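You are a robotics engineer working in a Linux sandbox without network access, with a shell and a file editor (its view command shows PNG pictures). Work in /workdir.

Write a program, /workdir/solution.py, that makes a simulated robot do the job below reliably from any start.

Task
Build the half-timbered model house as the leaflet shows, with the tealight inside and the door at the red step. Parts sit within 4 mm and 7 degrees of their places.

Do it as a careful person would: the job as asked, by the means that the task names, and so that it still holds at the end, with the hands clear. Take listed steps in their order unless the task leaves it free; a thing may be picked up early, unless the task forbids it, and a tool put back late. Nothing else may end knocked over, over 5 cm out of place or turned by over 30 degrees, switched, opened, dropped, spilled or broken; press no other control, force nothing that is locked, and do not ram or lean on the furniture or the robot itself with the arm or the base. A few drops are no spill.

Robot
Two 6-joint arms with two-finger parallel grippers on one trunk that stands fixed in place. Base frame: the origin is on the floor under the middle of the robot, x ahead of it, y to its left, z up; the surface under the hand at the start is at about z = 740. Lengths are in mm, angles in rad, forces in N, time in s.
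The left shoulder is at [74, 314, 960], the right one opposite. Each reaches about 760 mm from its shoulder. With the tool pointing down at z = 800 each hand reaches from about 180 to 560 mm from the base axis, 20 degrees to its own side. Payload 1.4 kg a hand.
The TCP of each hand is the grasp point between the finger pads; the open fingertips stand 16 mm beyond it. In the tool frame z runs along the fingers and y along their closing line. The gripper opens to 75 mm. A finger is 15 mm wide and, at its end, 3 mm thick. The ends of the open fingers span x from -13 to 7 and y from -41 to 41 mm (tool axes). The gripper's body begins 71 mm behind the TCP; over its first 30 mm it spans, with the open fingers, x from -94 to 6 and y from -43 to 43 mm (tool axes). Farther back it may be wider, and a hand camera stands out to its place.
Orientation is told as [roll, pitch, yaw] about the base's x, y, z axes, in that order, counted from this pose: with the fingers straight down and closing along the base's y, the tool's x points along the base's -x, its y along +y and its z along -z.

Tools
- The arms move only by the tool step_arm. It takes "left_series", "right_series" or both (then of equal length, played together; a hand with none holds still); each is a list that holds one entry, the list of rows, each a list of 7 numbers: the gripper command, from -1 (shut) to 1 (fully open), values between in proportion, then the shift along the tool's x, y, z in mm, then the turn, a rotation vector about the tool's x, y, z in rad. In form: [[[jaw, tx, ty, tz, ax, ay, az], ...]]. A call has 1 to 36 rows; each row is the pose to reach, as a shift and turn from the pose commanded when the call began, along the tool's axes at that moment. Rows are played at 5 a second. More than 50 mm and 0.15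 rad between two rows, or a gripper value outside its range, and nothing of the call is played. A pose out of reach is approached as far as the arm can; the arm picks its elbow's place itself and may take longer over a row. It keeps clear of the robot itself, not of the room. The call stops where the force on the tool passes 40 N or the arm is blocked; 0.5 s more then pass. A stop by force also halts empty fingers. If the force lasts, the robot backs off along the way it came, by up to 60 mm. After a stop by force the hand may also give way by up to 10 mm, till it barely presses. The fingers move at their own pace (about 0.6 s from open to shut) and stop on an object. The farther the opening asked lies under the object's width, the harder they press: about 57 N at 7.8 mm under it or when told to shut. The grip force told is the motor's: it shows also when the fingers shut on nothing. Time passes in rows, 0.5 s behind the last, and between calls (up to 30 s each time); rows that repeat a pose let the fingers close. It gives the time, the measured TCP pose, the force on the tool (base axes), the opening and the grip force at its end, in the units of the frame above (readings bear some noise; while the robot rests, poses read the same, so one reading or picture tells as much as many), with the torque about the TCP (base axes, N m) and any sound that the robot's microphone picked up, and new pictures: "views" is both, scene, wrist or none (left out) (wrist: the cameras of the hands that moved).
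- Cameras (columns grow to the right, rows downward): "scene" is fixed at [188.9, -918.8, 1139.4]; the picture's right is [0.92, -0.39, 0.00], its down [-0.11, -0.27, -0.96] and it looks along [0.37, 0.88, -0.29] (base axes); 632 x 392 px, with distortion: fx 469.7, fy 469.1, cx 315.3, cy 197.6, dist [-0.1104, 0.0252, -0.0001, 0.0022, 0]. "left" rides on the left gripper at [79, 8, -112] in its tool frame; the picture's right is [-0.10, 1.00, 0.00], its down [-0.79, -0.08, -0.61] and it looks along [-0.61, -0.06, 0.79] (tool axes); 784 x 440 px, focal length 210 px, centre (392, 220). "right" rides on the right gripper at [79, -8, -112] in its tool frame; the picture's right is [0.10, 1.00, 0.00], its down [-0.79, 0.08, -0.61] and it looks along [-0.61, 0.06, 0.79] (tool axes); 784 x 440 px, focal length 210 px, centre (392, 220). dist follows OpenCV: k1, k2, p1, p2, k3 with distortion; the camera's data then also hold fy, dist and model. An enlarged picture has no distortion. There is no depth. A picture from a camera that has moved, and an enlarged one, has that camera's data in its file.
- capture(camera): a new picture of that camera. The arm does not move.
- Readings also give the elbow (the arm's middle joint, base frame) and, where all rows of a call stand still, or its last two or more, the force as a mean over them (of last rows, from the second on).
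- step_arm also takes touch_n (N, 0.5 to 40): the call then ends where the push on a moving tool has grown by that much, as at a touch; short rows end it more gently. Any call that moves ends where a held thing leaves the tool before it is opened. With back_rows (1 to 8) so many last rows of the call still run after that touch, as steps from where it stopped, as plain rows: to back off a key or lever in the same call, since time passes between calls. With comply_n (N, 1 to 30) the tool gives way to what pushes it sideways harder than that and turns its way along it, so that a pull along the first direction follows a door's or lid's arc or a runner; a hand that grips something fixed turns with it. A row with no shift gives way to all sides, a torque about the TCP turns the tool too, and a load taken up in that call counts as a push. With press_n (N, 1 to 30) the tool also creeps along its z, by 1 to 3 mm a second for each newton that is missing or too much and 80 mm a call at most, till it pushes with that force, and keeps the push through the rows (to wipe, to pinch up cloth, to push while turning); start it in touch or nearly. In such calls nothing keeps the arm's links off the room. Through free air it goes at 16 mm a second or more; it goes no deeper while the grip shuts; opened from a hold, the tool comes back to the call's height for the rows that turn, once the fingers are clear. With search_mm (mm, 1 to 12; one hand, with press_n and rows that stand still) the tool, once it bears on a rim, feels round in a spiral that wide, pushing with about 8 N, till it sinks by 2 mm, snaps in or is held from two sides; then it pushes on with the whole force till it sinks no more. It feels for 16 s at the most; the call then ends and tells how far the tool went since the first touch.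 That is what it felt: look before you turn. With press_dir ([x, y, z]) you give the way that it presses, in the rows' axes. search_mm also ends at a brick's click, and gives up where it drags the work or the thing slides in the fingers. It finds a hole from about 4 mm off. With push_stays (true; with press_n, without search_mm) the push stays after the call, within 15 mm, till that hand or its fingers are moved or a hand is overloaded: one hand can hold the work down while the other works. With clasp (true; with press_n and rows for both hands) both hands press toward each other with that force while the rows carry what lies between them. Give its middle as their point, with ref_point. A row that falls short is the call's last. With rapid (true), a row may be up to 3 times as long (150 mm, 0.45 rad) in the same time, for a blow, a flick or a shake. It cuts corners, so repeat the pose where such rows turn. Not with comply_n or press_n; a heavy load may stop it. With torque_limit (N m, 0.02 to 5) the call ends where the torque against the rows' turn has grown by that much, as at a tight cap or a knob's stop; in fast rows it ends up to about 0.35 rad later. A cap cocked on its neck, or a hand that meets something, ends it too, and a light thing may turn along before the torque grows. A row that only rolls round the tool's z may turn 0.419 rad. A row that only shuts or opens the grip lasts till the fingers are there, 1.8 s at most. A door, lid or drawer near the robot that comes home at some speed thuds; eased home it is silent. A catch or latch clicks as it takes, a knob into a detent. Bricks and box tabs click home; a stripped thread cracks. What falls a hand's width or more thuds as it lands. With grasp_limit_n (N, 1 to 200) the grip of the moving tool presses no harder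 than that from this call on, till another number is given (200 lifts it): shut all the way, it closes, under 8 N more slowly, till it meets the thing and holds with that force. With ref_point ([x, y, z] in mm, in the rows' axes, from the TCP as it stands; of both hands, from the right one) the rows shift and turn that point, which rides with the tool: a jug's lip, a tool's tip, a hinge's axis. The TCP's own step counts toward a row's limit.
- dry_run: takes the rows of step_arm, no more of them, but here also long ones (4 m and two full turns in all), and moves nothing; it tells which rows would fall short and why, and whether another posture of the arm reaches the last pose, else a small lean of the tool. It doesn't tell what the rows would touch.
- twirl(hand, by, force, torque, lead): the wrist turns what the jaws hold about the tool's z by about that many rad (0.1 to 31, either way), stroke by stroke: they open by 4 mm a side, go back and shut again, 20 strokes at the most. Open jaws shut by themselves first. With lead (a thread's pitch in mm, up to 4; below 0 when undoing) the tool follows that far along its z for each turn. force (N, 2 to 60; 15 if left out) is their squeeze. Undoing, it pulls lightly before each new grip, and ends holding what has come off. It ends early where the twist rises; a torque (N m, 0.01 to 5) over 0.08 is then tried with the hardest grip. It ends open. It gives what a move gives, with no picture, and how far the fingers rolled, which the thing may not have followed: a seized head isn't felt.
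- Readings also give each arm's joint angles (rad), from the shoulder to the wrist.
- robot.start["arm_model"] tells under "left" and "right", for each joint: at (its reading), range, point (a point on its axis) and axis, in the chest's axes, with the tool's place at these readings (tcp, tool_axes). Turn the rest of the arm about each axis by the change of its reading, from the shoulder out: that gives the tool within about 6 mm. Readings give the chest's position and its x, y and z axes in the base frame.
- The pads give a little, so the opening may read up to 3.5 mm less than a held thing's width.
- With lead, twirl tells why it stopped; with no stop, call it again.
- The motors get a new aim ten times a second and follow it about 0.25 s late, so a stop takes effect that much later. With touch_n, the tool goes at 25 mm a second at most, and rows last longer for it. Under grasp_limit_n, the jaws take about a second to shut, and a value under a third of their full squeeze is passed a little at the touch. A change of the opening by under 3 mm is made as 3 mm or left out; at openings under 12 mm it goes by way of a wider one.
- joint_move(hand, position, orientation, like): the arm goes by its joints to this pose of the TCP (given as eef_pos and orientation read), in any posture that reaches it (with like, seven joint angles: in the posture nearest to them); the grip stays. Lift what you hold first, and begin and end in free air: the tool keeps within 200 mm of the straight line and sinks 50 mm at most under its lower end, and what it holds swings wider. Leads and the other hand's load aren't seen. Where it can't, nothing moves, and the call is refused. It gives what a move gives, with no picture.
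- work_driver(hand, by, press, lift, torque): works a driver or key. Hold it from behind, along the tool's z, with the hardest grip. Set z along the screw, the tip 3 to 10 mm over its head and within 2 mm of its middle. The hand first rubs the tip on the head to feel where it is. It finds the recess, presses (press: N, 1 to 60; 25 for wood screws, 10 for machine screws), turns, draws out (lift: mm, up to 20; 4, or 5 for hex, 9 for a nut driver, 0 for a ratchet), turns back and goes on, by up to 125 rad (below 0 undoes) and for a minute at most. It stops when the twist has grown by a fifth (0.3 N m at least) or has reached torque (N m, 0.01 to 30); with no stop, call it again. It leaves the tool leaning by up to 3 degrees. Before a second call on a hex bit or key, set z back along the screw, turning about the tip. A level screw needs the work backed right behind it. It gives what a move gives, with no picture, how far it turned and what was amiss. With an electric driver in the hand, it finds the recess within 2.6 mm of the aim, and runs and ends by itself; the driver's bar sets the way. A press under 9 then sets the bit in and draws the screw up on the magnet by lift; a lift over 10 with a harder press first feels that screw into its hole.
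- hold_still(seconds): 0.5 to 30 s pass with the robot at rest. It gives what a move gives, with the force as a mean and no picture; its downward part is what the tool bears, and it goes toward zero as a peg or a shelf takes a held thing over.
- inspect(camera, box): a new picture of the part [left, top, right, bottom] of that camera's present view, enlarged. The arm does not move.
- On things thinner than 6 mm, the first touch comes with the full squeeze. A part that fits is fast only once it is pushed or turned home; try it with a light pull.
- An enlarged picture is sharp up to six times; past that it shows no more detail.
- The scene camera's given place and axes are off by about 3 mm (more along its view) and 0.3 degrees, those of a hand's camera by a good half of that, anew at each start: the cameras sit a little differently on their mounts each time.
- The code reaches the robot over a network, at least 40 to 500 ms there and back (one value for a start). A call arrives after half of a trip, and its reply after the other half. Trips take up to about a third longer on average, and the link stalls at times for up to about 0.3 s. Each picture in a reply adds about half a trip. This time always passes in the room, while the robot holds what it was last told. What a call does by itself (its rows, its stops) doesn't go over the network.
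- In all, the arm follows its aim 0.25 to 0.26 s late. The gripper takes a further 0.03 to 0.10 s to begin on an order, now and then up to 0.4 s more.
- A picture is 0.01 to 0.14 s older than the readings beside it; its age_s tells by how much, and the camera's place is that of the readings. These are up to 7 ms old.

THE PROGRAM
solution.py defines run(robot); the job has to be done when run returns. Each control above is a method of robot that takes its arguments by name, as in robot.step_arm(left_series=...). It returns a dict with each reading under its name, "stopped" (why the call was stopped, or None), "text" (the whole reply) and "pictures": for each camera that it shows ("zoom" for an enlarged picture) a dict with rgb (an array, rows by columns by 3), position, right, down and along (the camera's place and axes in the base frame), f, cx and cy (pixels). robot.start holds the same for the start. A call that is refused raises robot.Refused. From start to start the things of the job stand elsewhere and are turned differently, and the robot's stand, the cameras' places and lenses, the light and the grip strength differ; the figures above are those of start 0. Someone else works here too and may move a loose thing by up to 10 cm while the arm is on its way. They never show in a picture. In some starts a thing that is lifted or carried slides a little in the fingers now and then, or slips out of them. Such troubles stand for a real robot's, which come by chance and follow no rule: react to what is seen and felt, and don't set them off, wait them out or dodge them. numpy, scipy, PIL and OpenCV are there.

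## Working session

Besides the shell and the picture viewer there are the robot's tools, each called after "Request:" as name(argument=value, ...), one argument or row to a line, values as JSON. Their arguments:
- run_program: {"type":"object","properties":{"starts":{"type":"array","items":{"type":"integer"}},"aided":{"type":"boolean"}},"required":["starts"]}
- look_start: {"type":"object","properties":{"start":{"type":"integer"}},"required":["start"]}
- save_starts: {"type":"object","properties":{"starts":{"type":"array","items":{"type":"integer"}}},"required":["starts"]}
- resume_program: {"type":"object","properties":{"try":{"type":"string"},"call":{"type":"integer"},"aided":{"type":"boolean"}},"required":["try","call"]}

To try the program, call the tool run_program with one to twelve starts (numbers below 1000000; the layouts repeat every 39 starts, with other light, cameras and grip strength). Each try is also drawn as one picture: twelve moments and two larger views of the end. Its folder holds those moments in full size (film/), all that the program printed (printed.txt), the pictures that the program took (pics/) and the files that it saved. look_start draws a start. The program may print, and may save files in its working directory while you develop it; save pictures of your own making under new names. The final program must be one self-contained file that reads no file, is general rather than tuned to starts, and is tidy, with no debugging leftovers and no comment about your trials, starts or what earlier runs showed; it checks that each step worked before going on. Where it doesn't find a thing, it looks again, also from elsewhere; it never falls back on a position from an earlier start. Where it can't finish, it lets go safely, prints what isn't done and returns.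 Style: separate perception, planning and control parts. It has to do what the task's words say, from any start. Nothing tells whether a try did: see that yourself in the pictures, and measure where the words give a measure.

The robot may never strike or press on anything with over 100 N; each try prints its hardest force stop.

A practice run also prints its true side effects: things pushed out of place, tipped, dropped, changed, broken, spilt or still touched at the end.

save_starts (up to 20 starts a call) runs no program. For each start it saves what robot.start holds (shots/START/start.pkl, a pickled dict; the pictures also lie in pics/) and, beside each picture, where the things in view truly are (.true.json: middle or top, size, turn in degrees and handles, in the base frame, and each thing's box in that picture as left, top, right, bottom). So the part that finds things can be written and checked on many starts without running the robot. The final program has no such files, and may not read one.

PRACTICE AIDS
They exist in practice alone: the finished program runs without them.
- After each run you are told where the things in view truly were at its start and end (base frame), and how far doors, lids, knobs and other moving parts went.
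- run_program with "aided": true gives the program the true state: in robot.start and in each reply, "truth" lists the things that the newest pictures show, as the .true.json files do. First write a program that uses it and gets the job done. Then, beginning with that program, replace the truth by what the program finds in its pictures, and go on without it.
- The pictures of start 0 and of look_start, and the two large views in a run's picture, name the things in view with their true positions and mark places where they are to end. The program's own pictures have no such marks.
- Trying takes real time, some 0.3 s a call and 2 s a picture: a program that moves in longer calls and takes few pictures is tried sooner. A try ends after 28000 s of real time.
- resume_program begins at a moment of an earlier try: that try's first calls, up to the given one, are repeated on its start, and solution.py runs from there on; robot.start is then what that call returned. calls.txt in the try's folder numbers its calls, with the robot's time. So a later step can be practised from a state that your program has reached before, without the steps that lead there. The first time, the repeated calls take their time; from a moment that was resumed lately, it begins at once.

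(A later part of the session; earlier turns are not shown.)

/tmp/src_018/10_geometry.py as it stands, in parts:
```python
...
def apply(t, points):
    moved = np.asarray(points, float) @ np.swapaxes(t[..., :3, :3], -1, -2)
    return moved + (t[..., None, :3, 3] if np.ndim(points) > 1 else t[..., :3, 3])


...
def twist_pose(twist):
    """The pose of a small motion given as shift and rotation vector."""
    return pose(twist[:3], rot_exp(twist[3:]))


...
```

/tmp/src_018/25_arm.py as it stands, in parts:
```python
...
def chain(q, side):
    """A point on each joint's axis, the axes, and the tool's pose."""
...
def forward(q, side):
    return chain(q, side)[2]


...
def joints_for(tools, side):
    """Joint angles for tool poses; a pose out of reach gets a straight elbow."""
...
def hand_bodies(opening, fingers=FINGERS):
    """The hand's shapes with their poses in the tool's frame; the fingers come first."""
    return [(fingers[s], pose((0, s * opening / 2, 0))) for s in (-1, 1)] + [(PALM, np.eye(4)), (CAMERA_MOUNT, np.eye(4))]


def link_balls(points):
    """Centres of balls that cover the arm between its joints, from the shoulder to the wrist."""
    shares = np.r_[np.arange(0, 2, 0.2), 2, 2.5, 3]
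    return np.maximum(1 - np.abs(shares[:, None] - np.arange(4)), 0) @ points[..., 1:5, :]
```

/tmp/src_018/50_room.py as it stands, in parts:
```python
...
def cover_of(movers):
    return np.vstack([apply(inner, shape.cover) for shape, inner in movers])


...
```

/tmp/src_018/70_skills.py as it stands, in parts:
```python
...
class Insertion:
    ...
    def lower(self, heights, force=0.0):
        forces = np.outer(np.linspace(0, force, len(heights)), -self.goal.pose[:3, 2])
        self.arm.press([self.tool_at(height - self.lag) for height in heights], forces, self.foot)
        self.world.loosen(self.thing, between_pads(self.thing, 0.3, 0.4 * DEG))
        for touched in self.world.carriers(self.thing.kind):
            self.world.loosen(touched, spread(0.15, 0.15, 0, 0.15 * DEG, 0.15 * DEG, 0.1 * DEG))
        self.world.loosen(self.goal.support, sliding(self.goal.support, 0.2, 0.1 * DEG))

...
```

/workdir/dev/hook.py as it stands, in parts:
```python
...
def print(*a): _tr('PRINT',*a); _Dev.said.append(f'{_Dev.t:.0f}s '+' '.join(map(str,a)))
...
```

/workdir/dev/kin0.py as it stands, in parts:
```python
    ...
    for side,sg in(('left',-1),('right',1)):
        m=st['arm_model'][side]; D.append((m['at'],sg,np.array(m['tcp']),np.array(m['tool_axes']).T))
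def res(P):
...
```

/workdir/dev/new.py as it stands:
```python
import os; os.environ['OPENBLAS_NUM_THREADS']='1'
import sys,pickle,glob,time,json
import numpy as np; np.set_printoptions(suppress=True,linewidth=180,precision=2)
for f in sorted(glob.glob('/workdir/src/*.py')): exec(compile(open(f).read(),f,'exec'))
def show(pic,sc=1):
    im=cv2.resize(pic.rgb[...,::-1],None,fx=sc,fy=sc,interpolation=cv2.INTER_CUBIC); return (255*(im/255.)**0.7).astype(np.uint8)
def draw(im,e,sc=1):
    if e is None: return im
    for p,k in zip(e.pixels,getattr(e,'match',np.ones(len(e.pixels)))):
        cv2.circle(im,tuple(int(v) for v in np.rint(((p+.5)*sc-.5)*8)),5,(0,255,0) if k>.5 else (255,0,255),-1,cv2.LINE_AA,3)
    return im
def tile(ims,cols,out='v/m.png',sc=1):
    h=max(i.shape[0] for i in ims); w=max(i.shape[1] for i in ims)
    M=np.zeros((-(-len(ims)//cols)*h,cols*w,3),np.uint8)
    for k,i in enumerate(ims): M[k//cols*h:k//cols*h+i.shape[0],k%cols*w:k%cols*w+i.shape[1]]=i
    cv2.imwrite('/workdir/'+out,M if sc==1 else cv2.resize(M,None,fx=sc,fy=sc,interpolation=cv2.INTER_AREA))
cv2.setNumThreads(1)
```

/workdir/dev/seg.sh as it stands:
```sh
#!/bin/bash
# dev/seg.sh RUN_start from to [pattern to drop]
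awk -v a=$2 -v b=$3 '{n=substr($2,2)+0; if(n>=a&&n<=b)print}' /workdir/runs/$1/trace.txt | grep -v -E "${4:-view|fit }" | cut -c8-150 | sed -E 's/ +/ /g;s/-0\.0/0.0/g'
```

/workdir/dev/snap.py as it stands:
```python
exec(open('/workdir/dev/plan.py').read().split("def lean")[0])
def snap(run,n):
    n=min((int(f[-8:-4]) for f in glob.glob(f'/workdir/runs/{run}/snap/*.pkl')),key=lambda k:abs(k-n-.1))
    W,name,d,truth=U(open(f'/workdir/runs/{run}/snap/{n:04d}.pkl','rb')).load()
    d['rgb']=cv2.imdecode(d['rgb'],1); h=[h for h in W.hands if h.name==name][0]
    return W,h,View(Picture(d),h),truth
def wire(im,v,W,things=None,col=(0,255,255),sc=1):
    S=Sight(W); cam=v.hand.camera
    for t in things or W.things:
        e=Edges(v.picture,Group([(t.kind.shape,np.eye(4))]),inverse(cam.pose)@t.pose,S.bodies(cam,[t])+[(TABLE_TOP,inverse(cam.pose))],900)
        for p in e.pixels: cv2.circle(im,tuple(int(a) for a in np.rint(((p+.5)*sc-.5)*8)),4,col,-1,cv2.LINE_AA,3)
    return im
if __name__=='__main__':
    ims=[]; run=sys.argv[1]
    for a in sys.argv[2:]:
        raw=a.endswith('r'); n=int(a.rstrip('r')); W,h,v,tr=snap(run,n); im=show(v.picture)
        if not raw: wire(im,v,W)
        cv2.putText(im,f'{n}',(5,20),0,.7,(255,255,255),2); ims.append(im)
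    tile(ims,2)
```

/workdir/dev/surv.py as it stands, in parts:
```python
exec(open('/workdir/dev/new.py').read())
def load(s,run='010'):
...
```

```bash
cd /workdir && python3 - <<'E'
exec(open('/workdir/dev/new.py').read())
for s,n in ((47,220),(47,221),(46,350),(46,352)):
  C=pickle.load(open(f'/workdir/runs/018_start{s}/calls.pkl','rb'))
  c=[c for c in C if c['n']==n][0]; t=c['reply']['text']; print(s,n,t[t.index('right hand'):][:330]); 
  if n in(220,350):
    p=[k for k in C if k['n']<n and k.get('side')=='right'][-1]; T=forward(p['command'],1)
    for k,r in enumerate(c['args']['right_series'][0]): U_=T@twist_pose(np.array(r[1:])); print(k+1,joints_for(U_,1),U_[:3,3].round())
import re,collections
for f in sorted(glob.glob('/workdir/runs/01[78]_start*/calls.pkl')):
  C=pickle.load(open(f,'rb')); q=np.array([c['read'] for c in C if 'read' in c]); print(f[14:25],q.min(0),q.max(0))
print(pickle.load(open('/workdir/shots/0/start.pkl','rb'))['arm_model']['right'])
E
sed -n 75,162p src/50_room.py
```

```text
47 220 right hand out of reach, approached as far as the arm can: row 6 (row 6: the arm would meet the other arm; short by 27.0 mm and 0.052 rad)
right joints allow a turn about the tool's z of: [0.0, -1.222]
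chest position: [-0.1, -0.0, 960.1]
chest axes: [[1.0, 0.0, 0.0], [0.0, 1.0, 0.0], [0.0, 0.0, 1.0]]
stops so far: 1
1 [ 0.97 -0.69  2.36  0.7   1.6   0.92] [ 176.  -77. 1007.]
2 [ 0.96 -0.73  2.32  0.7   1.62  0.91] [ 184.  -78. 1030.]
3 [ 0.95 -0.78  2.27  0.69  1.64  0.89] [ 191.  -80. 1067.]
4 [ 0.86 -0.76  2.17  0.74  1.62  0.8 ] [ 210.  -92. 1089.]
5 [ 0.67 -0.69  2.03  0.86  1.53  0.62] [ 235. -121. 1109.]
6 [ 0.48 -0.63  1.89  0.97  1.44  0.43] [ 256. -153. 1128.]
7 [ 0.29 -0.56  1.74  1.09  1.35  0.25] [ 271. -188. 1148.]
8 [ 0.1  -0.49  1.59  1.21  1.26  0.06] [ 281. -225. 1168.]
9 [-0.01 -0.4   1.58  1.24  1.21 -0.03] [ 297. -243. 1150.]
10 [-0.07 -0.31  1.65  1.24  1.17 -0.07] [ 312. -254. 1109.]
11 [-0.13 -0.21  1.69  1.22  1.13 -0.11] [ 325. -267. 1074.]
12 [-0.19 -0.11  1.74  1.22  1.1  -0.15] [ 329. -279. 1039.]
13 [-0.25 -0.01  1.79  1.21  1.06 -0.19] [ 328. -291. 1005.]
14 [-0.3   0.09  1.84  1.21  1.03 -0.22] [ 323. -301.  973.]
15 [-0.36  0.18  1.88  1.21  0.99 -0.26] [ 313. -309.  944.]
16 [-0.4   0.25  1.92  1.2   0.97 -0.29] [ 305. -313.  926.]
17 [-0.42  0.28  1.93  1.2   0.96 -0.3 ] [ 300. -315.  917.]
18 [-0.42  0.27  1.92  1.21  0.96 -0.29] [ 302. -315.  921.]
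47 221 right hand out of reach, approached as far as the arm can: row 1 (row 1: the arm would meet the other arm; short by 10.0 mm and 0.052 rad)
right joints allow a turn about the tool's z of: [0.0, -1.222]
chest position: [-0.1, -0.0, 960.1]
chest axes: [[1.0, 0.0, 0.0], [0.0, 1.0, 0.0], [0.0, 0.0, 1.0]]
stops so far: 1
46 350 right hand out of reach, approached as far as the arm can: row 11 (row 11: the arm would meet the other arm; short by 19.0 mm and 0.052 rad)
right joints allow a turn about the tool's z of: [1.92, -2.443]
chest position: [-0.1, 0.0, 959.8]
chest axes: [[1.0, 0.0, 0.0], [0.0, 1.0, 0.0], [0.0, 0.0, 1.0]]
stops so far: 1
1 [ 1.42 -0.65  2.12  0.91  1.83  0.9 ] [ 106.  -60. 1057.]
2 [ 1.34 -0.67  2.06  0.93  1.8   0.88] [ 120.  -64. 1082.]
3 [ 1.23 -0.7   1.98  0.95  1.75  0.84] [ 139.  -73. 1118.]
4 [ 1.11 -0.74  1.89  0.97  1.7   0.81] [ 154.  -88. 1154.]
5 [ 0.99 -0.77  1.8   0.99  1.65  0.77] [ 166. -107. 1190.]
6 [ 0.87 -0.78  1.72  1.02  1.6   0.74] [ 174. -126. 1220.]
7 [ 0.76 -0.77  1.67  1.04  1.55  0.67] [ 186. -139. 1231.]
8 [ 0.64 -0.7   1.7   1.05  1.5   0.56] [ 213. -143. 1200.]
9 [ 0.5  -0.63  1.72  1.07  1.44  0.44] [ 240. -155. 1174.]
10 [ 0.36 -0.56  1.75  1.08  1.38  0.32] [ 265. -174. 1147.]
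11 [ 0.22 -0.48  1.77  1.1   1.32  0.19] [ 286. -198. 1120.]
12 [ 0.08 -0.41  1.79  1.12  1.25  0.05] [ 301. -227. 1094.]
13 [-0.07 -0.33  1.82  1.14  1.19 -0.08] [ 312. -258. 1069.]
14 [-0.22 -0.25  1.84  1.16  1.12 -0.21] [ 316. -291. 1044.]
15 [-0.37 -0.17  1.86  1.17  1.05 -0.35] [ 314. -325. 1020.]
16 [-0.48 -0.11  1.88  1.19  1.01 -0.46] [ 310. -349. 1004.]
17 [-0.54 -0.08  1.89  1.19  0.98 -0.51] [ 306. -360.  996.]
18 [-0.53 -0.09  1.88  1.19  0.99 -0.5 ] [ 308. -361. 1001.]
46 352 right hand out of reach, approached as far as the arm can: row 1 (row 1: the arm would meet the other arm; short by 14.0 mm and 0.035 rad)
right joints allow a turn about the tool's z of: [1.92, 0.0]
chest position: [-0.1, 0.0, 959.8]
chest axes: [[1.0, 0.0, 0.0], [0.0, 1.0, 0.0], [0.0, 0.0, 1.0]]
stops so far: 1
017_start16 [-0.45 -0.06  0.53 -0.32  0.42 -1.67] [1.09 1.41 2.42 1.52 2.08 1.61]
017_start17 [-0.63 -0.08  0.57 -0.34  0.58 -1.68] [1.07 1.43 2.21 1.52 1.89 1.57]
017_start18 [-0.77  0.03  0.66 -0.05  0.78 -1.52] [1.1  1.31 2.45 1.51 2.04 1.59]
017_start19 [-0.63 -0.16  0.55 -0.51  0.32 -1.65] [1.17 1.45 2.68 1.52 2.13 1.54]
017_start22 [-0.46 -0.14  0.53 -0.47  0.53 -1.71] [1.07 1.34 2.37 1.51 2.33 1.49]
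017_start26 [-0.8  -0.11  0.78  0.39  0.71 -1.57] [0.87 1.18 2.28 1.52 1.65 1.01]
017_start28 [-0.56 -0.08  0.61 -0.35  0.67 -1.63] [1.2  1.3  2.39 1.52 2.33 1.64]
017_start31 [-0.46  0.12  0.83  0.34  0.52 -1.5 ] [1.09 1.16 1.81 1.51 1.64 0.09]
017_start35 [-0.6  -0.03  0.62 -0.32  0.67 -1.77] [1.05 1.4  2.37 1.52 2.39 1.93]
017_start36 [-0.5  -0.07  0.73  0.22  0.52 -1.83] [1.15 1.29 2.2  1.52 2.01 1.06]
017_start37 [-0.65  0.    0.5  -0.44  0.67 -1.9 ] [0.97 1.51 2.37 1.51 2.1  1.72]
017_start38 [-0.96 -0.16  0.57 -0.85  0.7  -1.66] [1.09 1.24 2.27 1.51 1.96 1.72]
018_start40 [-0.89 -0.58  0.46 -0.29  0.43 -1.9 ] [1.18 1.35 2.42 1.51 1.99 1.39]
018_start41 [-0.62  0.05  0.67 -0.19  0.59 -1.58] [0.84 1.48 2.3  1.52 1.94 1.62]
018_start42 [-0.47 -0.53  0.38 -0.72  0.57 -1.62] [1.38 1.55 2.52 1.51 2.53 1.64]
018_start44 [-0.63 -0.64  0.68 -0.2   0.46 -1.63] [1.37 1.25 2.53 1.51 2.03 1.62]
018_start45 [-0.59 -0.66  0.67 -0.35  0.8  -1.59] [1.47 1.37 2.44 1.51 2.59 1.65]
018_start46 [-0.53 -0.62  0.77 -0.21  0.53 -1.66] [1.47 1.3  2.41 1.51 2.07 1.51]
018_start47 [-0.45 -0.65  0.77 -0.45  0.58 -1.47] [1.15 1.24 2.44 1.51 1.9  1.53]
018_start48 [-0.81 -0.48  0.51 -0.26  0.69 -1.63] [0.99 1.42 2.37 1.51 2.01 1.66]
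018_start50 [-0.56 -0.32  0.56  0.11  0.74 -1.75] [1.14 1.39 2.39 1.51 2.01 1.59]
018_start51 [-0.68 -0.64  0.63 -0.52  0.35 -1.55] [1.38 1.27 2.52 1.51 2.15 2.02]
018_start52 [-0.6  -0.11  0.69  0.32  0.52 -1.58] [1.02 1.21 2.14 1.51 1.89 1.83]
{'at': [0.78278, 0.31974, 0.0, 1.52489, 1.29434, 1.56242, 0.7772], 'range': [[-2.58309, 3.01942], [-1.53589, 2.05949], [0.0, 0.0], [0.03491, 3.05433], [-1.53589, 1.53589], [0.03491, 3.10669], [-2.05949, 2.05949]], 'point': [[60.0, -300.0, -40.9], [74.2, -285.9, 0.0], [74.2, -285.9, 0.0], [133.0, -227.4, 250.6], [311.7, -49.6, 242.2], [339.9, -21.6, 168.3], [311.7, -49.2, 132.9]], 'axis': [[0.0, 0.0, 1.0], [-0.7052, 0.709, 0.0], [0.0, 0.0, 0.0], [-0.7052, 0.709, 0.0], [-0.7052, 0.709, 0.0], [-0.709, -0.7052, -0.0027], [-0.004, 0.0078, -1.0]], 'slides': [False, False, False, False, False, False, False], 'tcp': [267.2, -48.4, 2.0], 'tool_axes': [[-1.0, -0.0056, 0.0039], [-0.0055, 1.0, 0.0078], [-0.004, 0.0078, -1.0]]}
        return Room(self.hand, self.floor, self.bodies + [body], heights)

    def hand_ceiling(self):
        heights = self.heights.copy()
        raise_to_top(heights, PILLAR, pose(arm_base(self.hand.side)))
        return cv2.dilate(heights, disc(TRAVEL_GAP)) + TRAVEL_GAP

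    def link_ceiling(self):
        return cv2.dilate(self.heights, disc(LINK_GAP)) + LINK_GAP

    def link_headroom(self, points):
        balls = link_balls(points)
        return (balls[..., 2] - look_up(self.link_ceiling, balls)).min(-1)

    def headroom(self, q, cover):
        """How far the arm, and these points on its tool, stay above what travel has to clear."""
        points, _, tools = chain(q, self.hand.side)
        moved = apply(tools, cover)
        return np.minimum((moved[..., 2] - look_up(self.hand_ceiling, moved)).min(-1), self.link_headroom(points))

    def floor_clearance(self, movers, tools):
        moved = apply(tools, cover_of(movers))
        corners = apply(tools, np.vstack([apply(inner, shape.corners) for shape, inner in movers]))
        return min((moved[..., 2] - look_up(self.floor, moved)).min(), corners[..., 2].min() - TABLE_Z)

    def way_to_free_air(self, tool, guided, direction, cover, least):
        """Offsets that lead the tool by a guided shift, and then along a direction, into free air."""
        first = np.linspace(0, 1, 2 + int(np.linalg.norm(guided) / 15))[:, None] * guided
        offsets = np.vstack([first, guided + np.arange(6, 220, 6)[:, None] * direction])
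        q = joints_for(shifted(tool, offsets), self.hand.side)
        within = np.cumprod(joint_room(self.hand.reading_for(q)) > 0).sum()
        earliest = len(first) - 1 + int(np.ceil(least / 6))
        if within <= earliest:
            return None
        free = np.flatnonzero(self.headroom(q[earliest:within], cover) >= 0)
        if not len(free) or self.link_headroom(chain(q[0], self.hand.side)[0]) < -8:
            return None
        return offsets[:earliest + free[0] + 1], len(first) - 1

    def stopovers(self, start, goal, rng):
        """Postures through which a route may lead: some over each of its ends, and some at random."""
        side, nodes = self.hand.side, []
        for end in (start, goal):
            tool = forward(end, side)
            outward = unit((tool[:3, 3] - arm_base(side)) * (1, 1, 0))
            offsets = [UP * rise + outward * reach for rise in (40, 90, 150, 220) for reach in (0, -0.7 * rise, 0.5 * rise)]
            nodes += list(joints_for(shifted(tool, offsets), side)) + list(end - np.outer((0.12, 0.3, 0.5), np.eye(6)[1]))
        shares = np.clip(rng.uniform(-0.4, 1.4, (120, 1)), 0, 1)
        jitter = rng.normal(size=(120, 6)) * [0.15, 0.2, 0.3, 0.3, 0.15, 0.2] + [0, -0.45, 0.1, 0.05, 0, 0]
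        nodes = np.vstack([nodes, start + shares * (goal - start) + jitter * rng.uniform(0.4, 1.5, (120, 1))])
        return np.clip(nodes, JOINT_LOW + 0.1, JOINT_HIGH - 0.1)

    def route(self, start, goal, cover, rng):
        """Corners of a path in joint angles, and how deep it dips below the travel clearance."""
        ends = np.array([start, goal])
        allowance = np.minimum(self.headroom(ends, cover), 0)

        def dips(a, b):
            """How far a straight piece lies under the clearance that it needs, and under the one it should have."""
            for spacing in (45, 12):
                q = np.linspace(a, b, int(np.linalg.norm((b - a) * JOINT_WEIGHTS) / spacing) + 3)
                from_ends = np.linalg.norm((q[:, None] - ends) * JOINT_WEIGHTS, axis=2)
                wanted = [np.where(from_ends < 50, allowance, 0).min(1) - 1, np.minimum(0.2 * from_ends.min(1) - 6, SPARE_GAP)]
                lack = np.maximum(wanted - self.headroom(q, cover), 0).max(1)
                if lack[0] > 0:
                    break
            return lack

        if dips(start, goal).max() < 3:
            return [start, goal], 0.0
        nodes = self.stopovers(start, goal, rng)
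        nodes = np.vstack([ends, nodes[self.headroom(nodes, cover) > 8][:60]])
        lengths = np.linalg.norm((nodes[:, None] - nodes) * JOINT_WEIGHTS, axis=2) + 30
        known = {}
        while True:
            previous = dijkstra(lengths, indices=1, return_predecessors=True)[1]
            path = [0]
            while path[-1] != 1:
                path.append(previous[path[-1]])
            edges = [tuple(sorted(edge)) for edge in zip(path, path[1:])]
            fresh = [edge for edge in edges if edge not in known]
            if not fresh:
                return list(nodes[path]), max(known[edge][0] for edge in edges)
            for i, j in fresh:
                known[i, j] = dips(nodes[i], nodes[j])
                lengths[i, j] = lengths[j, i] = lengths[i, j] + known[i, j] @ (400, 8)
```

```bash
cd /workdir && sed -n 45,99p src/25_arm.py; python3 - <<'E'
exec(open('/workdir/dev/new.py').read())
from scipy.spatial.distance import cdist
def pts(q,side):
    P,_,T=chain(q,side); return link_balls(P), apply(T,cover_of(hand_bodies(75)))
def Q(r,n): j=np.array(r[n+'_joint angles']); return j[[0,1,3,4,5,6]]
for f in sorted(glob.glob('/workdir/runs/018_start*/calls.pkl')):
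  out=[]
  for c in pickle.load(open(f,'rb')):
    r=c['reply']
    if 'left_joint angles' not in r: continue
    (a,b),(d,e)=pts(Q(r,'left'),-1),pts(Q(r,'right'),1)
    m=[cdist(a,d).min(),min(cdist(a,e).min(),cdist(b,d).min()),cdist(b,e).min()]
    out.append(m+[c['n'],'other arm' in r['text']])
  out=np.array(out); bad=out[out[:,4]>0]; ok=out[out[:,4]==0]
  print(f[14:25],'link-link,link-hand,hand-hand min',ok[:,:3].min(0).round(),'bad',bad[:1,:4].round(),bad[-1:,:4].round())
E
```

```text
def joints_for(tools, side):
    """Joint angles for tool poses; a pose out of reach gets a straight elbow."""
    turn = tools[..., :3, :3]
    centre = tools[..., :3, 3] - turn @ TCP - arm_base(side)
    swing = np.arctan2(centre[..., 1], centre[..., 0])
    cos, sin = np.cos(swing)[..., None], np.sin(swing)[..., None]
    outward = cos * turn[..., 0, :] + sin * turn[..., 1, :]
    across = cos * turn[..., 1, :] - sin * turn[..., 0, :]
    pitch = np.arctan2(outward[..., 2], turn[..., 2, 2]) % (2 * np.pi)
    cos, sin = np.cos(pitch), np.sin(pitch)
    first = cos[..., None] * outward - sin[..., None] * turn[..., 2, :]
    tilt = np.arcsin(np.clip(-across[..., 2], -1, 1))
    roll = np.arctan2(-first[..., 1], first[..., 0])
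    out = np.hypot(centre[..., 0], centre[..., 1]) - 20 - WRIST * sin
    up = centre[..., 2] - WRIST * cos
    lower = np.hypot(FOREARM, ELBOW_SET)
    bend_cos = (out ** 2 + up ** 2 - UPPER_ARM ** 2 - lower ** 2) / (2 * UPPER_ARM * lower)
    bend = np.arccos(np.clip(bend_cos, -1, 1))
    shoulder = np.arctan2(out, up) - np.arctan2(lower * np.sin(bend), UPPER_ARM + lower * np.cos(bend))
    elbow = bend + np.arctan2(ELBOW_SET, FOREARM)
    return np.stack([side * swing, shoulder, elbow, pitch - shoulder - elbow - WRIST_SKEW,
                     side * tilt + np.pi / 2, side * roll], -1)


def joint_room(q):
    """How far the joints stay from the limits that they work well within (below 0: beyond)."""
    return np.minimum(q - JOINT_LOW, JOINT_HIGH - q).min(-1)


def finger_shape(sign, grow=0.0):
    sections = [(16 + grow, -7, 7, 3), (0, -17, 7.5, 6.5), (-27, -41, 9, 13), (-48, -76, 10, 21), (-62, -96, 10, 25)]
    outlines = [rectangle(x0 - grow, x1 + grow, -sign * grow, sign * (thick + grow)) for _, x0, x1, thick in sections]
    return Shape([taper(outlines[k + 1], outlines[k], sections[k + 1][0], sections[k][0], HAND)
                  for k in range(len(sections) - 1)])


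FINGERS = {sign: finger_shape(sign) for sign in (-1, 1)}
FINGER_SHADES = {sign: finger_shape(sign, 1.5) for sign in (-1, 1)}
PALM = Shape([block(-96, 10, -48, 48, -92, -62, HAND), prism(circle(30, -44, 0, 8), -167, -92, HAND),
              block(-92, -68, -25, 25, -122, -92, HAND)])
CAMERA_MOUNT = Shape([block(72, 102, -23, 23, -138, -106, HAND), block(-20, 72, -15, 15, -133, -117, HAND)])
LINK_BALL = Shape([prism(circle(45, sides=8), -45, 45, HAND)])
STAND = Shape([block(-100, 166, -435, 435, 795, 850, HAND)])


def hand_bodies(opening, fingers=FINGERS):
    """The hand's shapes with their poses in the tool's frame; the fingers come first."""
    return [(fingers[s], pose((0, s * opening / 2, 0))) for s in (-1, 1)] + [(PALM, np.eye(4)), (CAMERA_MOUNT, np.eye(4))]


def link_balls(points):
    """Centres of balls that cover the arm between its joints, from the shoulder to the wrist."""
    shares = np.r_[np.arange(0, 2, 0.2), 2, 2.5, 3]
    return np.maximum(1 - np.abs(shares[:, None] - np.arange(4)), 0) @ points[..., 1:5, :]
018_start40 link-link,link-hand,hand-hand min [213. 113.  59.] bad [] []
018_start41 link-link,link-hand,hand-hand min [227. 100.  57.] bad [[227. 100.  65.  76.]] [[227. 100.  65.  76.]]
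018_start42 link-link,link-hand,hand-hand min [283. 188.  99.] bad [] []
018_start44 link-link,link-hand,hand-hand min [203.  97.  34.] bad [] []
018_start45 link-link,link-hand,hand-hand min [247. 152.  64.] bad [] []
018_start46 link-link,link-hand,hand-hand min [193.  86.  55.] bad [[259.  92.  75. 350.]] [[258.  93.  75. 368.]]
018_start47 link-link,link-hand,hand-hand min [171.  50.  38.] bad [[215.  51.  47. 220.]] [[219.  90.  41. 349.]]
018_start48 link-link,link-hand,hand-hand min [249. 119.  66.] bad [] []
018_start50 link-link,link-hand,hand-hand min [260. 169.  62.] bad [] []
018_start51 link-link,link-hand,hand-hand min [189.  99.  64.] bad [] []
018_start52 link-link,link-hand,hand-hand min [312. 212. 154.] bad [] []
```

```bash
cd /workdir && python3 - <<'E'
import pickle,glob
for f in sorted(glob.glob('/workdir/runs/018_start*/calls.pkl')):
  k=0
  for c in pickle.load(open(f,'rb')):
    r=c['reply']; t=r.get('text','')
    if r.get('stopped') or 'out of reach' in t:
        k+=1
        if k<3: print(f[14:25],c['n'],r.get('stopped'),[l[:200] for l in t.split('\n') if 'reach' in l or 'sound' in l.lower()], r.get('left_force'), r.get('right_force'))
E
dev/seg.sh 018_start41 18 40 "view|fit " | head -32; dev/seg.sh 018_start41 70 80 | head
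```

```text
018_start41 40 stopped in row 4 (left hand): the arm was blocked (hand on something outside); the commanded pose is now the measured one [] [1.0, 0.7, -0.4] [1.0, -0.6, -0.5]
018_start41 76 None ['right hand out of reach, approached as far as the arm can: row 12 (row 12: the arm would meet the other arm; short by 6.0 mm and 0.017 rad)'] [0.5, -0.9, -0.5] [-1.6, -1.1, -1.6]
018_start45 55 stopped in row 4 (left hand): the arm was blocked (hand on something outside); the commanded pose is now the measured one [] [-0.7, 0.9, 1.1] [-0.6, 0.4, 0.3]
018_start45 535 stopped in row 11 (right hand): the held thing left the tool; the commanded pose is now the measured one [] [-0.1, 0.3, 0.6] [-0.8, -0.1, 0.6]
018_start46 40 stopped in row 4 (right hand): the arm was blocked (hand on something outside); the commanded pose is now the measured one [] [0.4, 1.1, 0.2] [-1.3, -0.6, 1.7]
018_start46 350 None ['right hand out of reach, approached as far as the arm can: row 11 (row 11: the arm would meet the other arm; short by 19.0 mm and 0.052 rad)'] [-0.2, -0.1, -0.3] [1.2, 0.8, 0.8]
018_start47 43 stopped in row 4 (right hand): the arm was blocked (hand on something outside); the commanded pose is now the measured one [] [-0.4, 0.9, 0.3] [0.9, -0.5, 0.1]
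018_start47 220 None ['right hand out of reach, approached as far as the arm can: row 6 (row 6: the arm would meet the other arm; short by 27.0 mm and 0.052 rad)'] [-1.6, 1.2, -0.5] [-0.7, -0.4, -1.5]
018_start52 218 stopped in row 7 (left hand): the held thing left the tool; the commanded pose is now the measured one [] [2.4, 0.1, 0.3] [0.1, 0.8, 0.5]
c18 push [-6.5 3.0 -1.5] miss [0.3 0.2 -1.5] [0 -0 -1] F [5.4, -3.3, -0.2]
c19 push [-6.4 3.4 -1.5] miss [4.2 -1.6 -0.8] [-0 -1 -1] F [8.2, -4.8, 1.1]
c20 push [-6.7 3.5 -1.5] miss [6.6 -2.6 0.2] [-0 -1 -1] F [9.7, -5.0, 1.8]
c21 push [-7.3 3.6 -1.5] miss [6.6 -0.8 1.9] [0 -1 -1] F [10.5, -5.5, 1.7]
c22 push [-7.8 3.8 -1.5] miss [7.8 -1.1 2.7] [-0 -1 -0] F [6.8, -2.6, 1.9]
c23 push [-8.4 3.9 -1.5] miss [8.6 -2.8 3.4] [0 -2 -1] F [10.0, -4.8, 2.5]
c25 glide miss [0.2 0.4 -1.9] w 0.0
c26 SHOVED (420,71,740 y-26) off [4 -0] -0
c26 SHOVE plinth left (420,71,740 y-26) -> (342,85,740 y-17) lean 10
c27 travel right 2 [369 -333 961] w 75.0
c29 travel left 3 [526 71 808] w 0.0
c31 glide miss [-0.1 -1.7 3.9] w 0.0
c34 settle miss [0.7 1.5 -1.0] [0.1 0.0 0.3] sag [-0.2 -0.1 0.4]
c35 push [0.0 0.0 -1.5] miss [-0.8 1.4 -0.7] [0 0 0] F [1.6, -0.9, -0.3]
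c36 push [-6.7 2.7 -1.5] miss [3.6 -1.0 -0.2] [-1 -1 -0] F [2.8, -0.3, 1.5]
c37 push [-6.9 2.9 -1.5] miss [9.2 -2.7 2.2] [-1 -2 0] F [8.7, -3.7, 2.2]
c38 push [-7.7 3.0 -1.5] miss [12.4 -2.6 4.4] [-1 -3 0] F [9.2, -3.4, 4.1]
c39 push [-8.7 3.1 -1.5] miss [15.2 -3.5 6.6] [-1 -3 1] F [10.2, -4.0, 4.1]
c40 STOPPED stopped in row 4 (left hand): the arm was blocked (hand on something outside); the commanded pose is now the measured one
c71 settle miss [-0.5 -0.6 0.5] [-0.1 0.2 0.1] sag [-0.1 0.1 0.2]
c72 jaw 0 -> 19.2 grip 58.6
c73 glide miss [0.2 0.1 -0.9] w 19.2
c73 SET corner post (463,101,764 y159) cost 0.2 lean 0 
c75 travel left 5 [464 103 868] w 19.2
c78 work [0.9 -2.2 36.4][-0.4 -0.3 0.6] seat [0.0 0.0] sd [0.27 0.27 0.37 0.17 0.15 0.32]
c79 settle miss [-1.4 2.4 -1.7] [0.5 0.3 0.1] sag [0.0 0.0 0.3]
```

```bash
cd /workdir && dev/seg.sh 018_start42 452 505 "view|fit |glide|travel" | cut -c1-120 | head -50
```

```text
c454 DONE gable [-0.5 0.0 -0.1][0.0 0.2 0.7]
c454 TAKE gable right (759,-394,740 y-101) cost 1.8 lean 60 slack 0 grip [0.0 0.0 50.0] cpu 110
c459 PRINT Setback: the gable isn't where it was.
c459 SEARCH gable (762,-396,740 y-101)
c461 FOUND gable (762,-397,740 y80) up [0.0 0.0 1.0]
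c461 TAKE gable right (762,-397,740 y80) cost 1.6 lean 60 slack 0 grip [0.0 0.0 50.0] cpu 111
c467 settle miss [1.2 0.6 -0.8] [0.2 -0.3 0.1] sag [-0.1 -0.1 0.2]
c468 jaw 0 -> 7.4 grip 54.0
c469 SET gable (353,-34,858 y109) cost 0.3 lean 60 
c472 work [5.7 -1.9 28.0][4.0 -1.7 2.5] seat [-0.4 0.0] sd [0.34 0.73 0.43 0.30 0.19 0.15]
c473 settle miss [3.6 2.3 6.1] [0.8 -1.0 -0.3] sag [-0.3 -0.2 0.1]
c475 work [2.1 -3.2 21.0][-0.2 -0.8 0.2] seat [-0.5 0.0] sd [0.26 0.57 0.27 0.16 0.14 0.12]
c476 press 13 to 6.2 f0 [3.6 -9.8 21.2][-2.8 -1.1 -0.7] aim [0.0 0.0] [0.0 0.0] w 7.4
c478 work [1.3 -7.5 20.6][-2.3 -1.5 -1.6] seat [-0.3 -0.3] sd [0.24 0.55 0.28 0.18 0.13 0.11]
c479 press 13 to 6.2 f0 [3.7 -9.6 19.3][-3.3 -1.3 0.1] aim [0.0 0.0] [-0.5 1.0] w 7.4
c481 work [4.2 -6.7 19.3][-2.8 -1.4 0.0] seat [-0.3 -0.6] sd [0.23 0.53 0.26 0.17 0.12 0.11]
c482 press 13 to 6.2 f0 [2.4 -8.4 18.3][-3.0 -1.1 -0.1] aim [-0.2 -0.3] [-1.5 2.0] w 7.4
c484 work [2.7 -8.1 18.9][-3.9 -1.1 0.0] seat [-0.2 -0.8] sd [0.23 0.51 0.26 0.18 0.11 0.10]
c485 press 13 to 6.2 f0 [2.9 -7.9 17.7][-3.0 -1.4 -0.2] aim [0.3 -0.2] [-2.5 2.5] w 7.4
c487 work [4.2 -4.8 18.2][-2.7 -1.6 -0.3] seat [-0.2 -1.2] sd [0.22 0.51 0.27 0.19 0.10 0.10]
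c488 press 13 to 6.2 f0 [2.4 -6.6 17.9][-2.8 -1.5 0.2] aim [0.0 0.8] [-2.5 2.5] w 7.4
c490 work [2.6 -4.2 19.0][-2.5 -1.7 -0.1] seat [-0.1 -1.5] sd [0.22 0.50 0.26 0.17 0.10 0.10]
c491 press 13 to 6.2 f0 [3.6 -8.4 18.5][-3.2 -1.5 0.4] aim [0.6 -0.2] [-2.5 2.5] w 7.4
c493 work [4.0 -7.9 19.5][-2.4 -1.5 1.3] seat [0.0 -1.5] sd [0.22 0.50 0.28 0.19 0.10 0.10]
c494 press 13 to 6.2 f0 [3.0 -9.4 19.2][-3.4 -1.8 0.1] aim [-0.2 -0.3] [-2.5 2.5] w 7.4
c496 work [2.2 -7.9 19.4][-2.8 -1.9 -0.1] seat [0.1 -1.8] sd [0.22 0.50 0.28 0.19 0.10 0.10]
c497 press 13 to 6.2 f0 [2.4 -8.3 19.2][-3.4 -1.6 -0.9] aim [0.9 1.2] [-2.5 2.5] w 7.4
c499 work [3.0 -4.1 19.5][-7.1 -1.6 -0.8] seat [0.1 -1.9] sd [0.22 0.60 0.34 0.23 0.09 0.09]
c500 press 13 to 6.2 f0 [3.4 -9.2 21.2][-4.1 -1.9 -0.5] aim [0.1 2.0] [-2.5 2.5] w 7.4
c502 work [4.2 -6.3 21.4][-5.2 -2.1 -1.1] seat [0.1 -2.2] sd [0.23 0.50 0.31 0.20 0.09 0.10]
c503 press 13 to 6.2 f0 [0.9 -5.6 13.4][-2.5 -1.4 0.7] aim [-1.0 0.9] [-2.5 2.5] w 7.4
c505 work [1.1 -6.2 14.6][-2.2 -1.2 1.7] seat [0.2 -1.7] sd [0.24 0.47 0.27 0.16 0.09 0.09]
```

```bash
cd /workdir && cat dev/multi.py | head -20; dev/seg.sh 018_start42 454 461 "xx" | cut -c1-100 | head -20; python3 dev/multi.py 018/42:474,475,477,478
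```

```text
exec(open('/workdir/dev/snap.py').read().split("if __name__")[0])
ims=[]
for a in sys.argv[1:]:
    run,a=a.split(':'); run=run.replace('/','_start')
    for x in a.split(','):
        raw=x.endswith('r'); n=int(x.rstrip('r')); W,h,v,tr=snap(run,n); im=show(v.picture)
        if not raw: wire(im,v,W)
        cv2.putText(im,f'{run[-2:]}:{n}',(5,20),0,.7,(255,255,255),2); ims.append(im)
tile(ims,2)
c454 view left zoom 2.5
c454 fit plinth q0.66 n334 [-2.5 0.0 0.8][-0.1 0.1 -0.2] 
c454 fit plinth q0.67 n332 [-2.5 0.0 0.8][-0.1 0.1 -0.2] wide
c454 fit gable q0.77 n853 [-0.7 0.0 0.0][-0.3 0.2 0.3] 
c454 fit gable q0.71 n861 [-0.7 -4.2 1.2][2.5 0.4 0.3] wide
c454 fit plinth q0.67 n249 [1.3 -0.4 -0.7][0.0 0.0 -0.1] 
c454 fit plinth q0.66 n250 [1.4 -0.5 -0.7][0.0 0.0 -0.2] wide
c454 fit gable q0.74 n727 [0.8 0.3 -0.5][0.5 0.5 0.4] 
c454 fit gable q0.75 n730 [0.8 0.3 -0.7][0.6 1.4 0.8] wide
c454 DONE gable [-0.5 0.0 -0.1][0.0 0.2 0.7]
c454 TAKE gable right (759,-394,740 y-101) cost 1.8 lean 60 slack 0 grip [0.0 0.0 50.0] cpu 110
c455 travel right 2 [753 -393 857] w 32.4
c456 view right zoom 2.5
c456 fit gable q0.54 n697 [4.1 3.4 -4.4][-0.4 0.0 -0.1] 
c456 fit gable q0.53 n702 [4.1 4.7 -3.4][-0.2 0.0 -0.1] wide
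c457 glide miss [0.5 1.7 3.6] w 32.4
c458 view right zoom 1.8
c458 fit gable q0.47 n687 [0.2 0.4 -3.3][-0.3 -0.1 -0.5] 
c458 fit gable q0.45 n675 [0.0 3.2 -1.0][0.2 0.0 -0.4] wide
c459 glide miss [-0.1 0.6 -2.3] w 32.4
```

View /workdir/v/m.png

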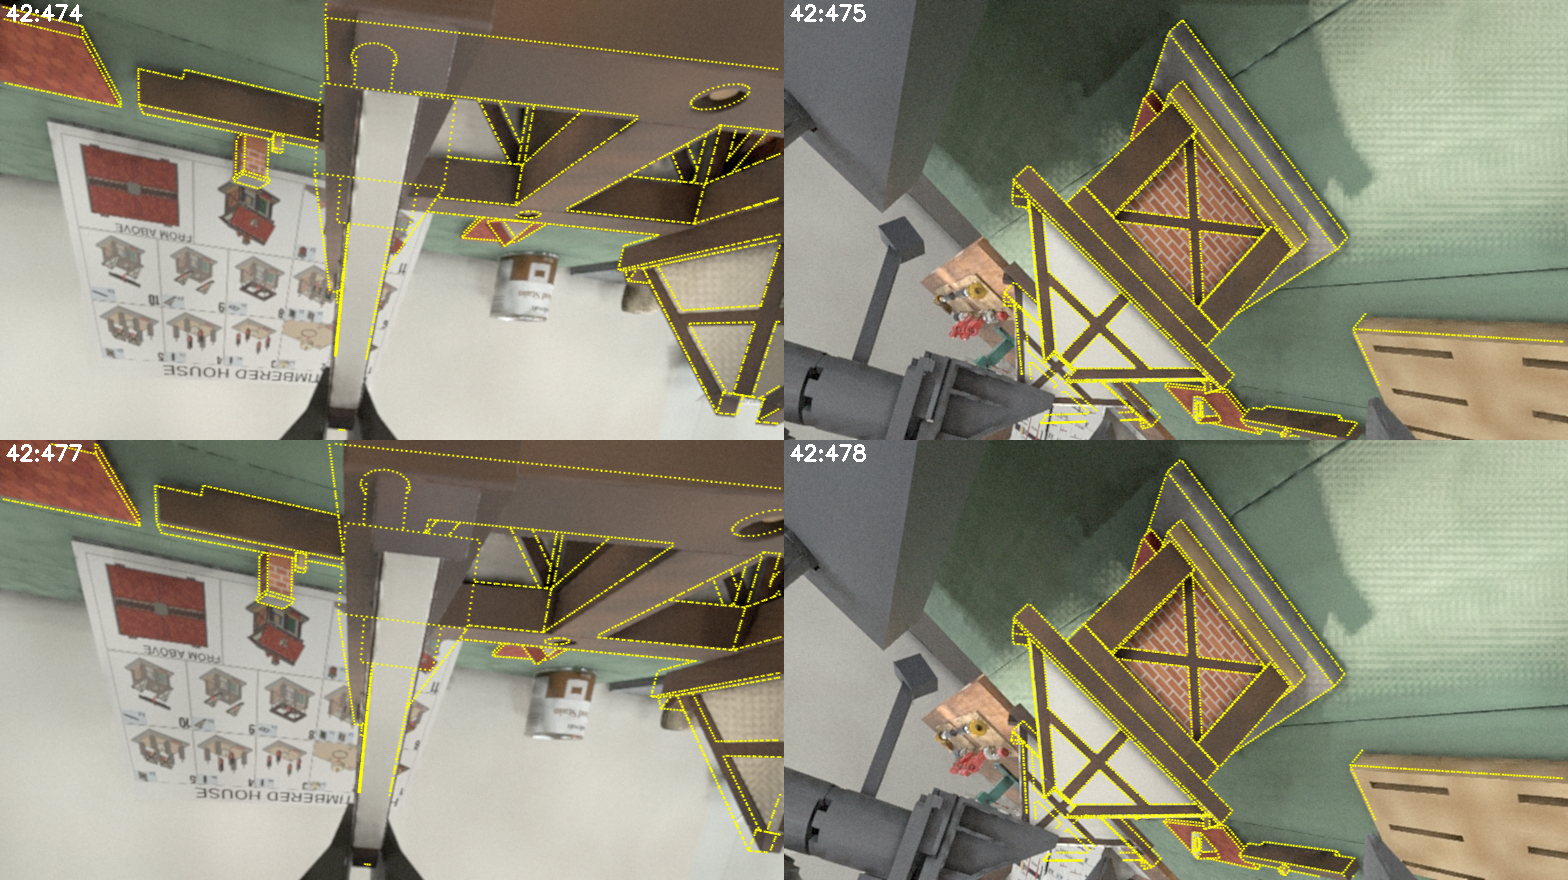

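```bash
cd /workdir; ls; wc -l src/*.py
```

```text
__pycache__
build.sh
cache
dev
mock
mont.py
pics
runs
shots
solution.py
src
start0
v
    16 src/00_head.py
   268 src/10_geometry.py
   244 src/20_parts.py
    99 src/25_arm.py
   204 src/30_vision.py
   149 src/35_search.py
   220 src/40_world.py
   166 src/45_sight.py
    65 src/47_ground.py
   162 src/50_room.py
   360 src/55_plan.py
   193 src/56_shove.py
   116 src/57_site.py
   164 src/60_control.py
    60 src/65_crew.py
   181 src/68_lookout.py
   218 src/70_skills.py
   110 src/80_job.py
  2995 total
```

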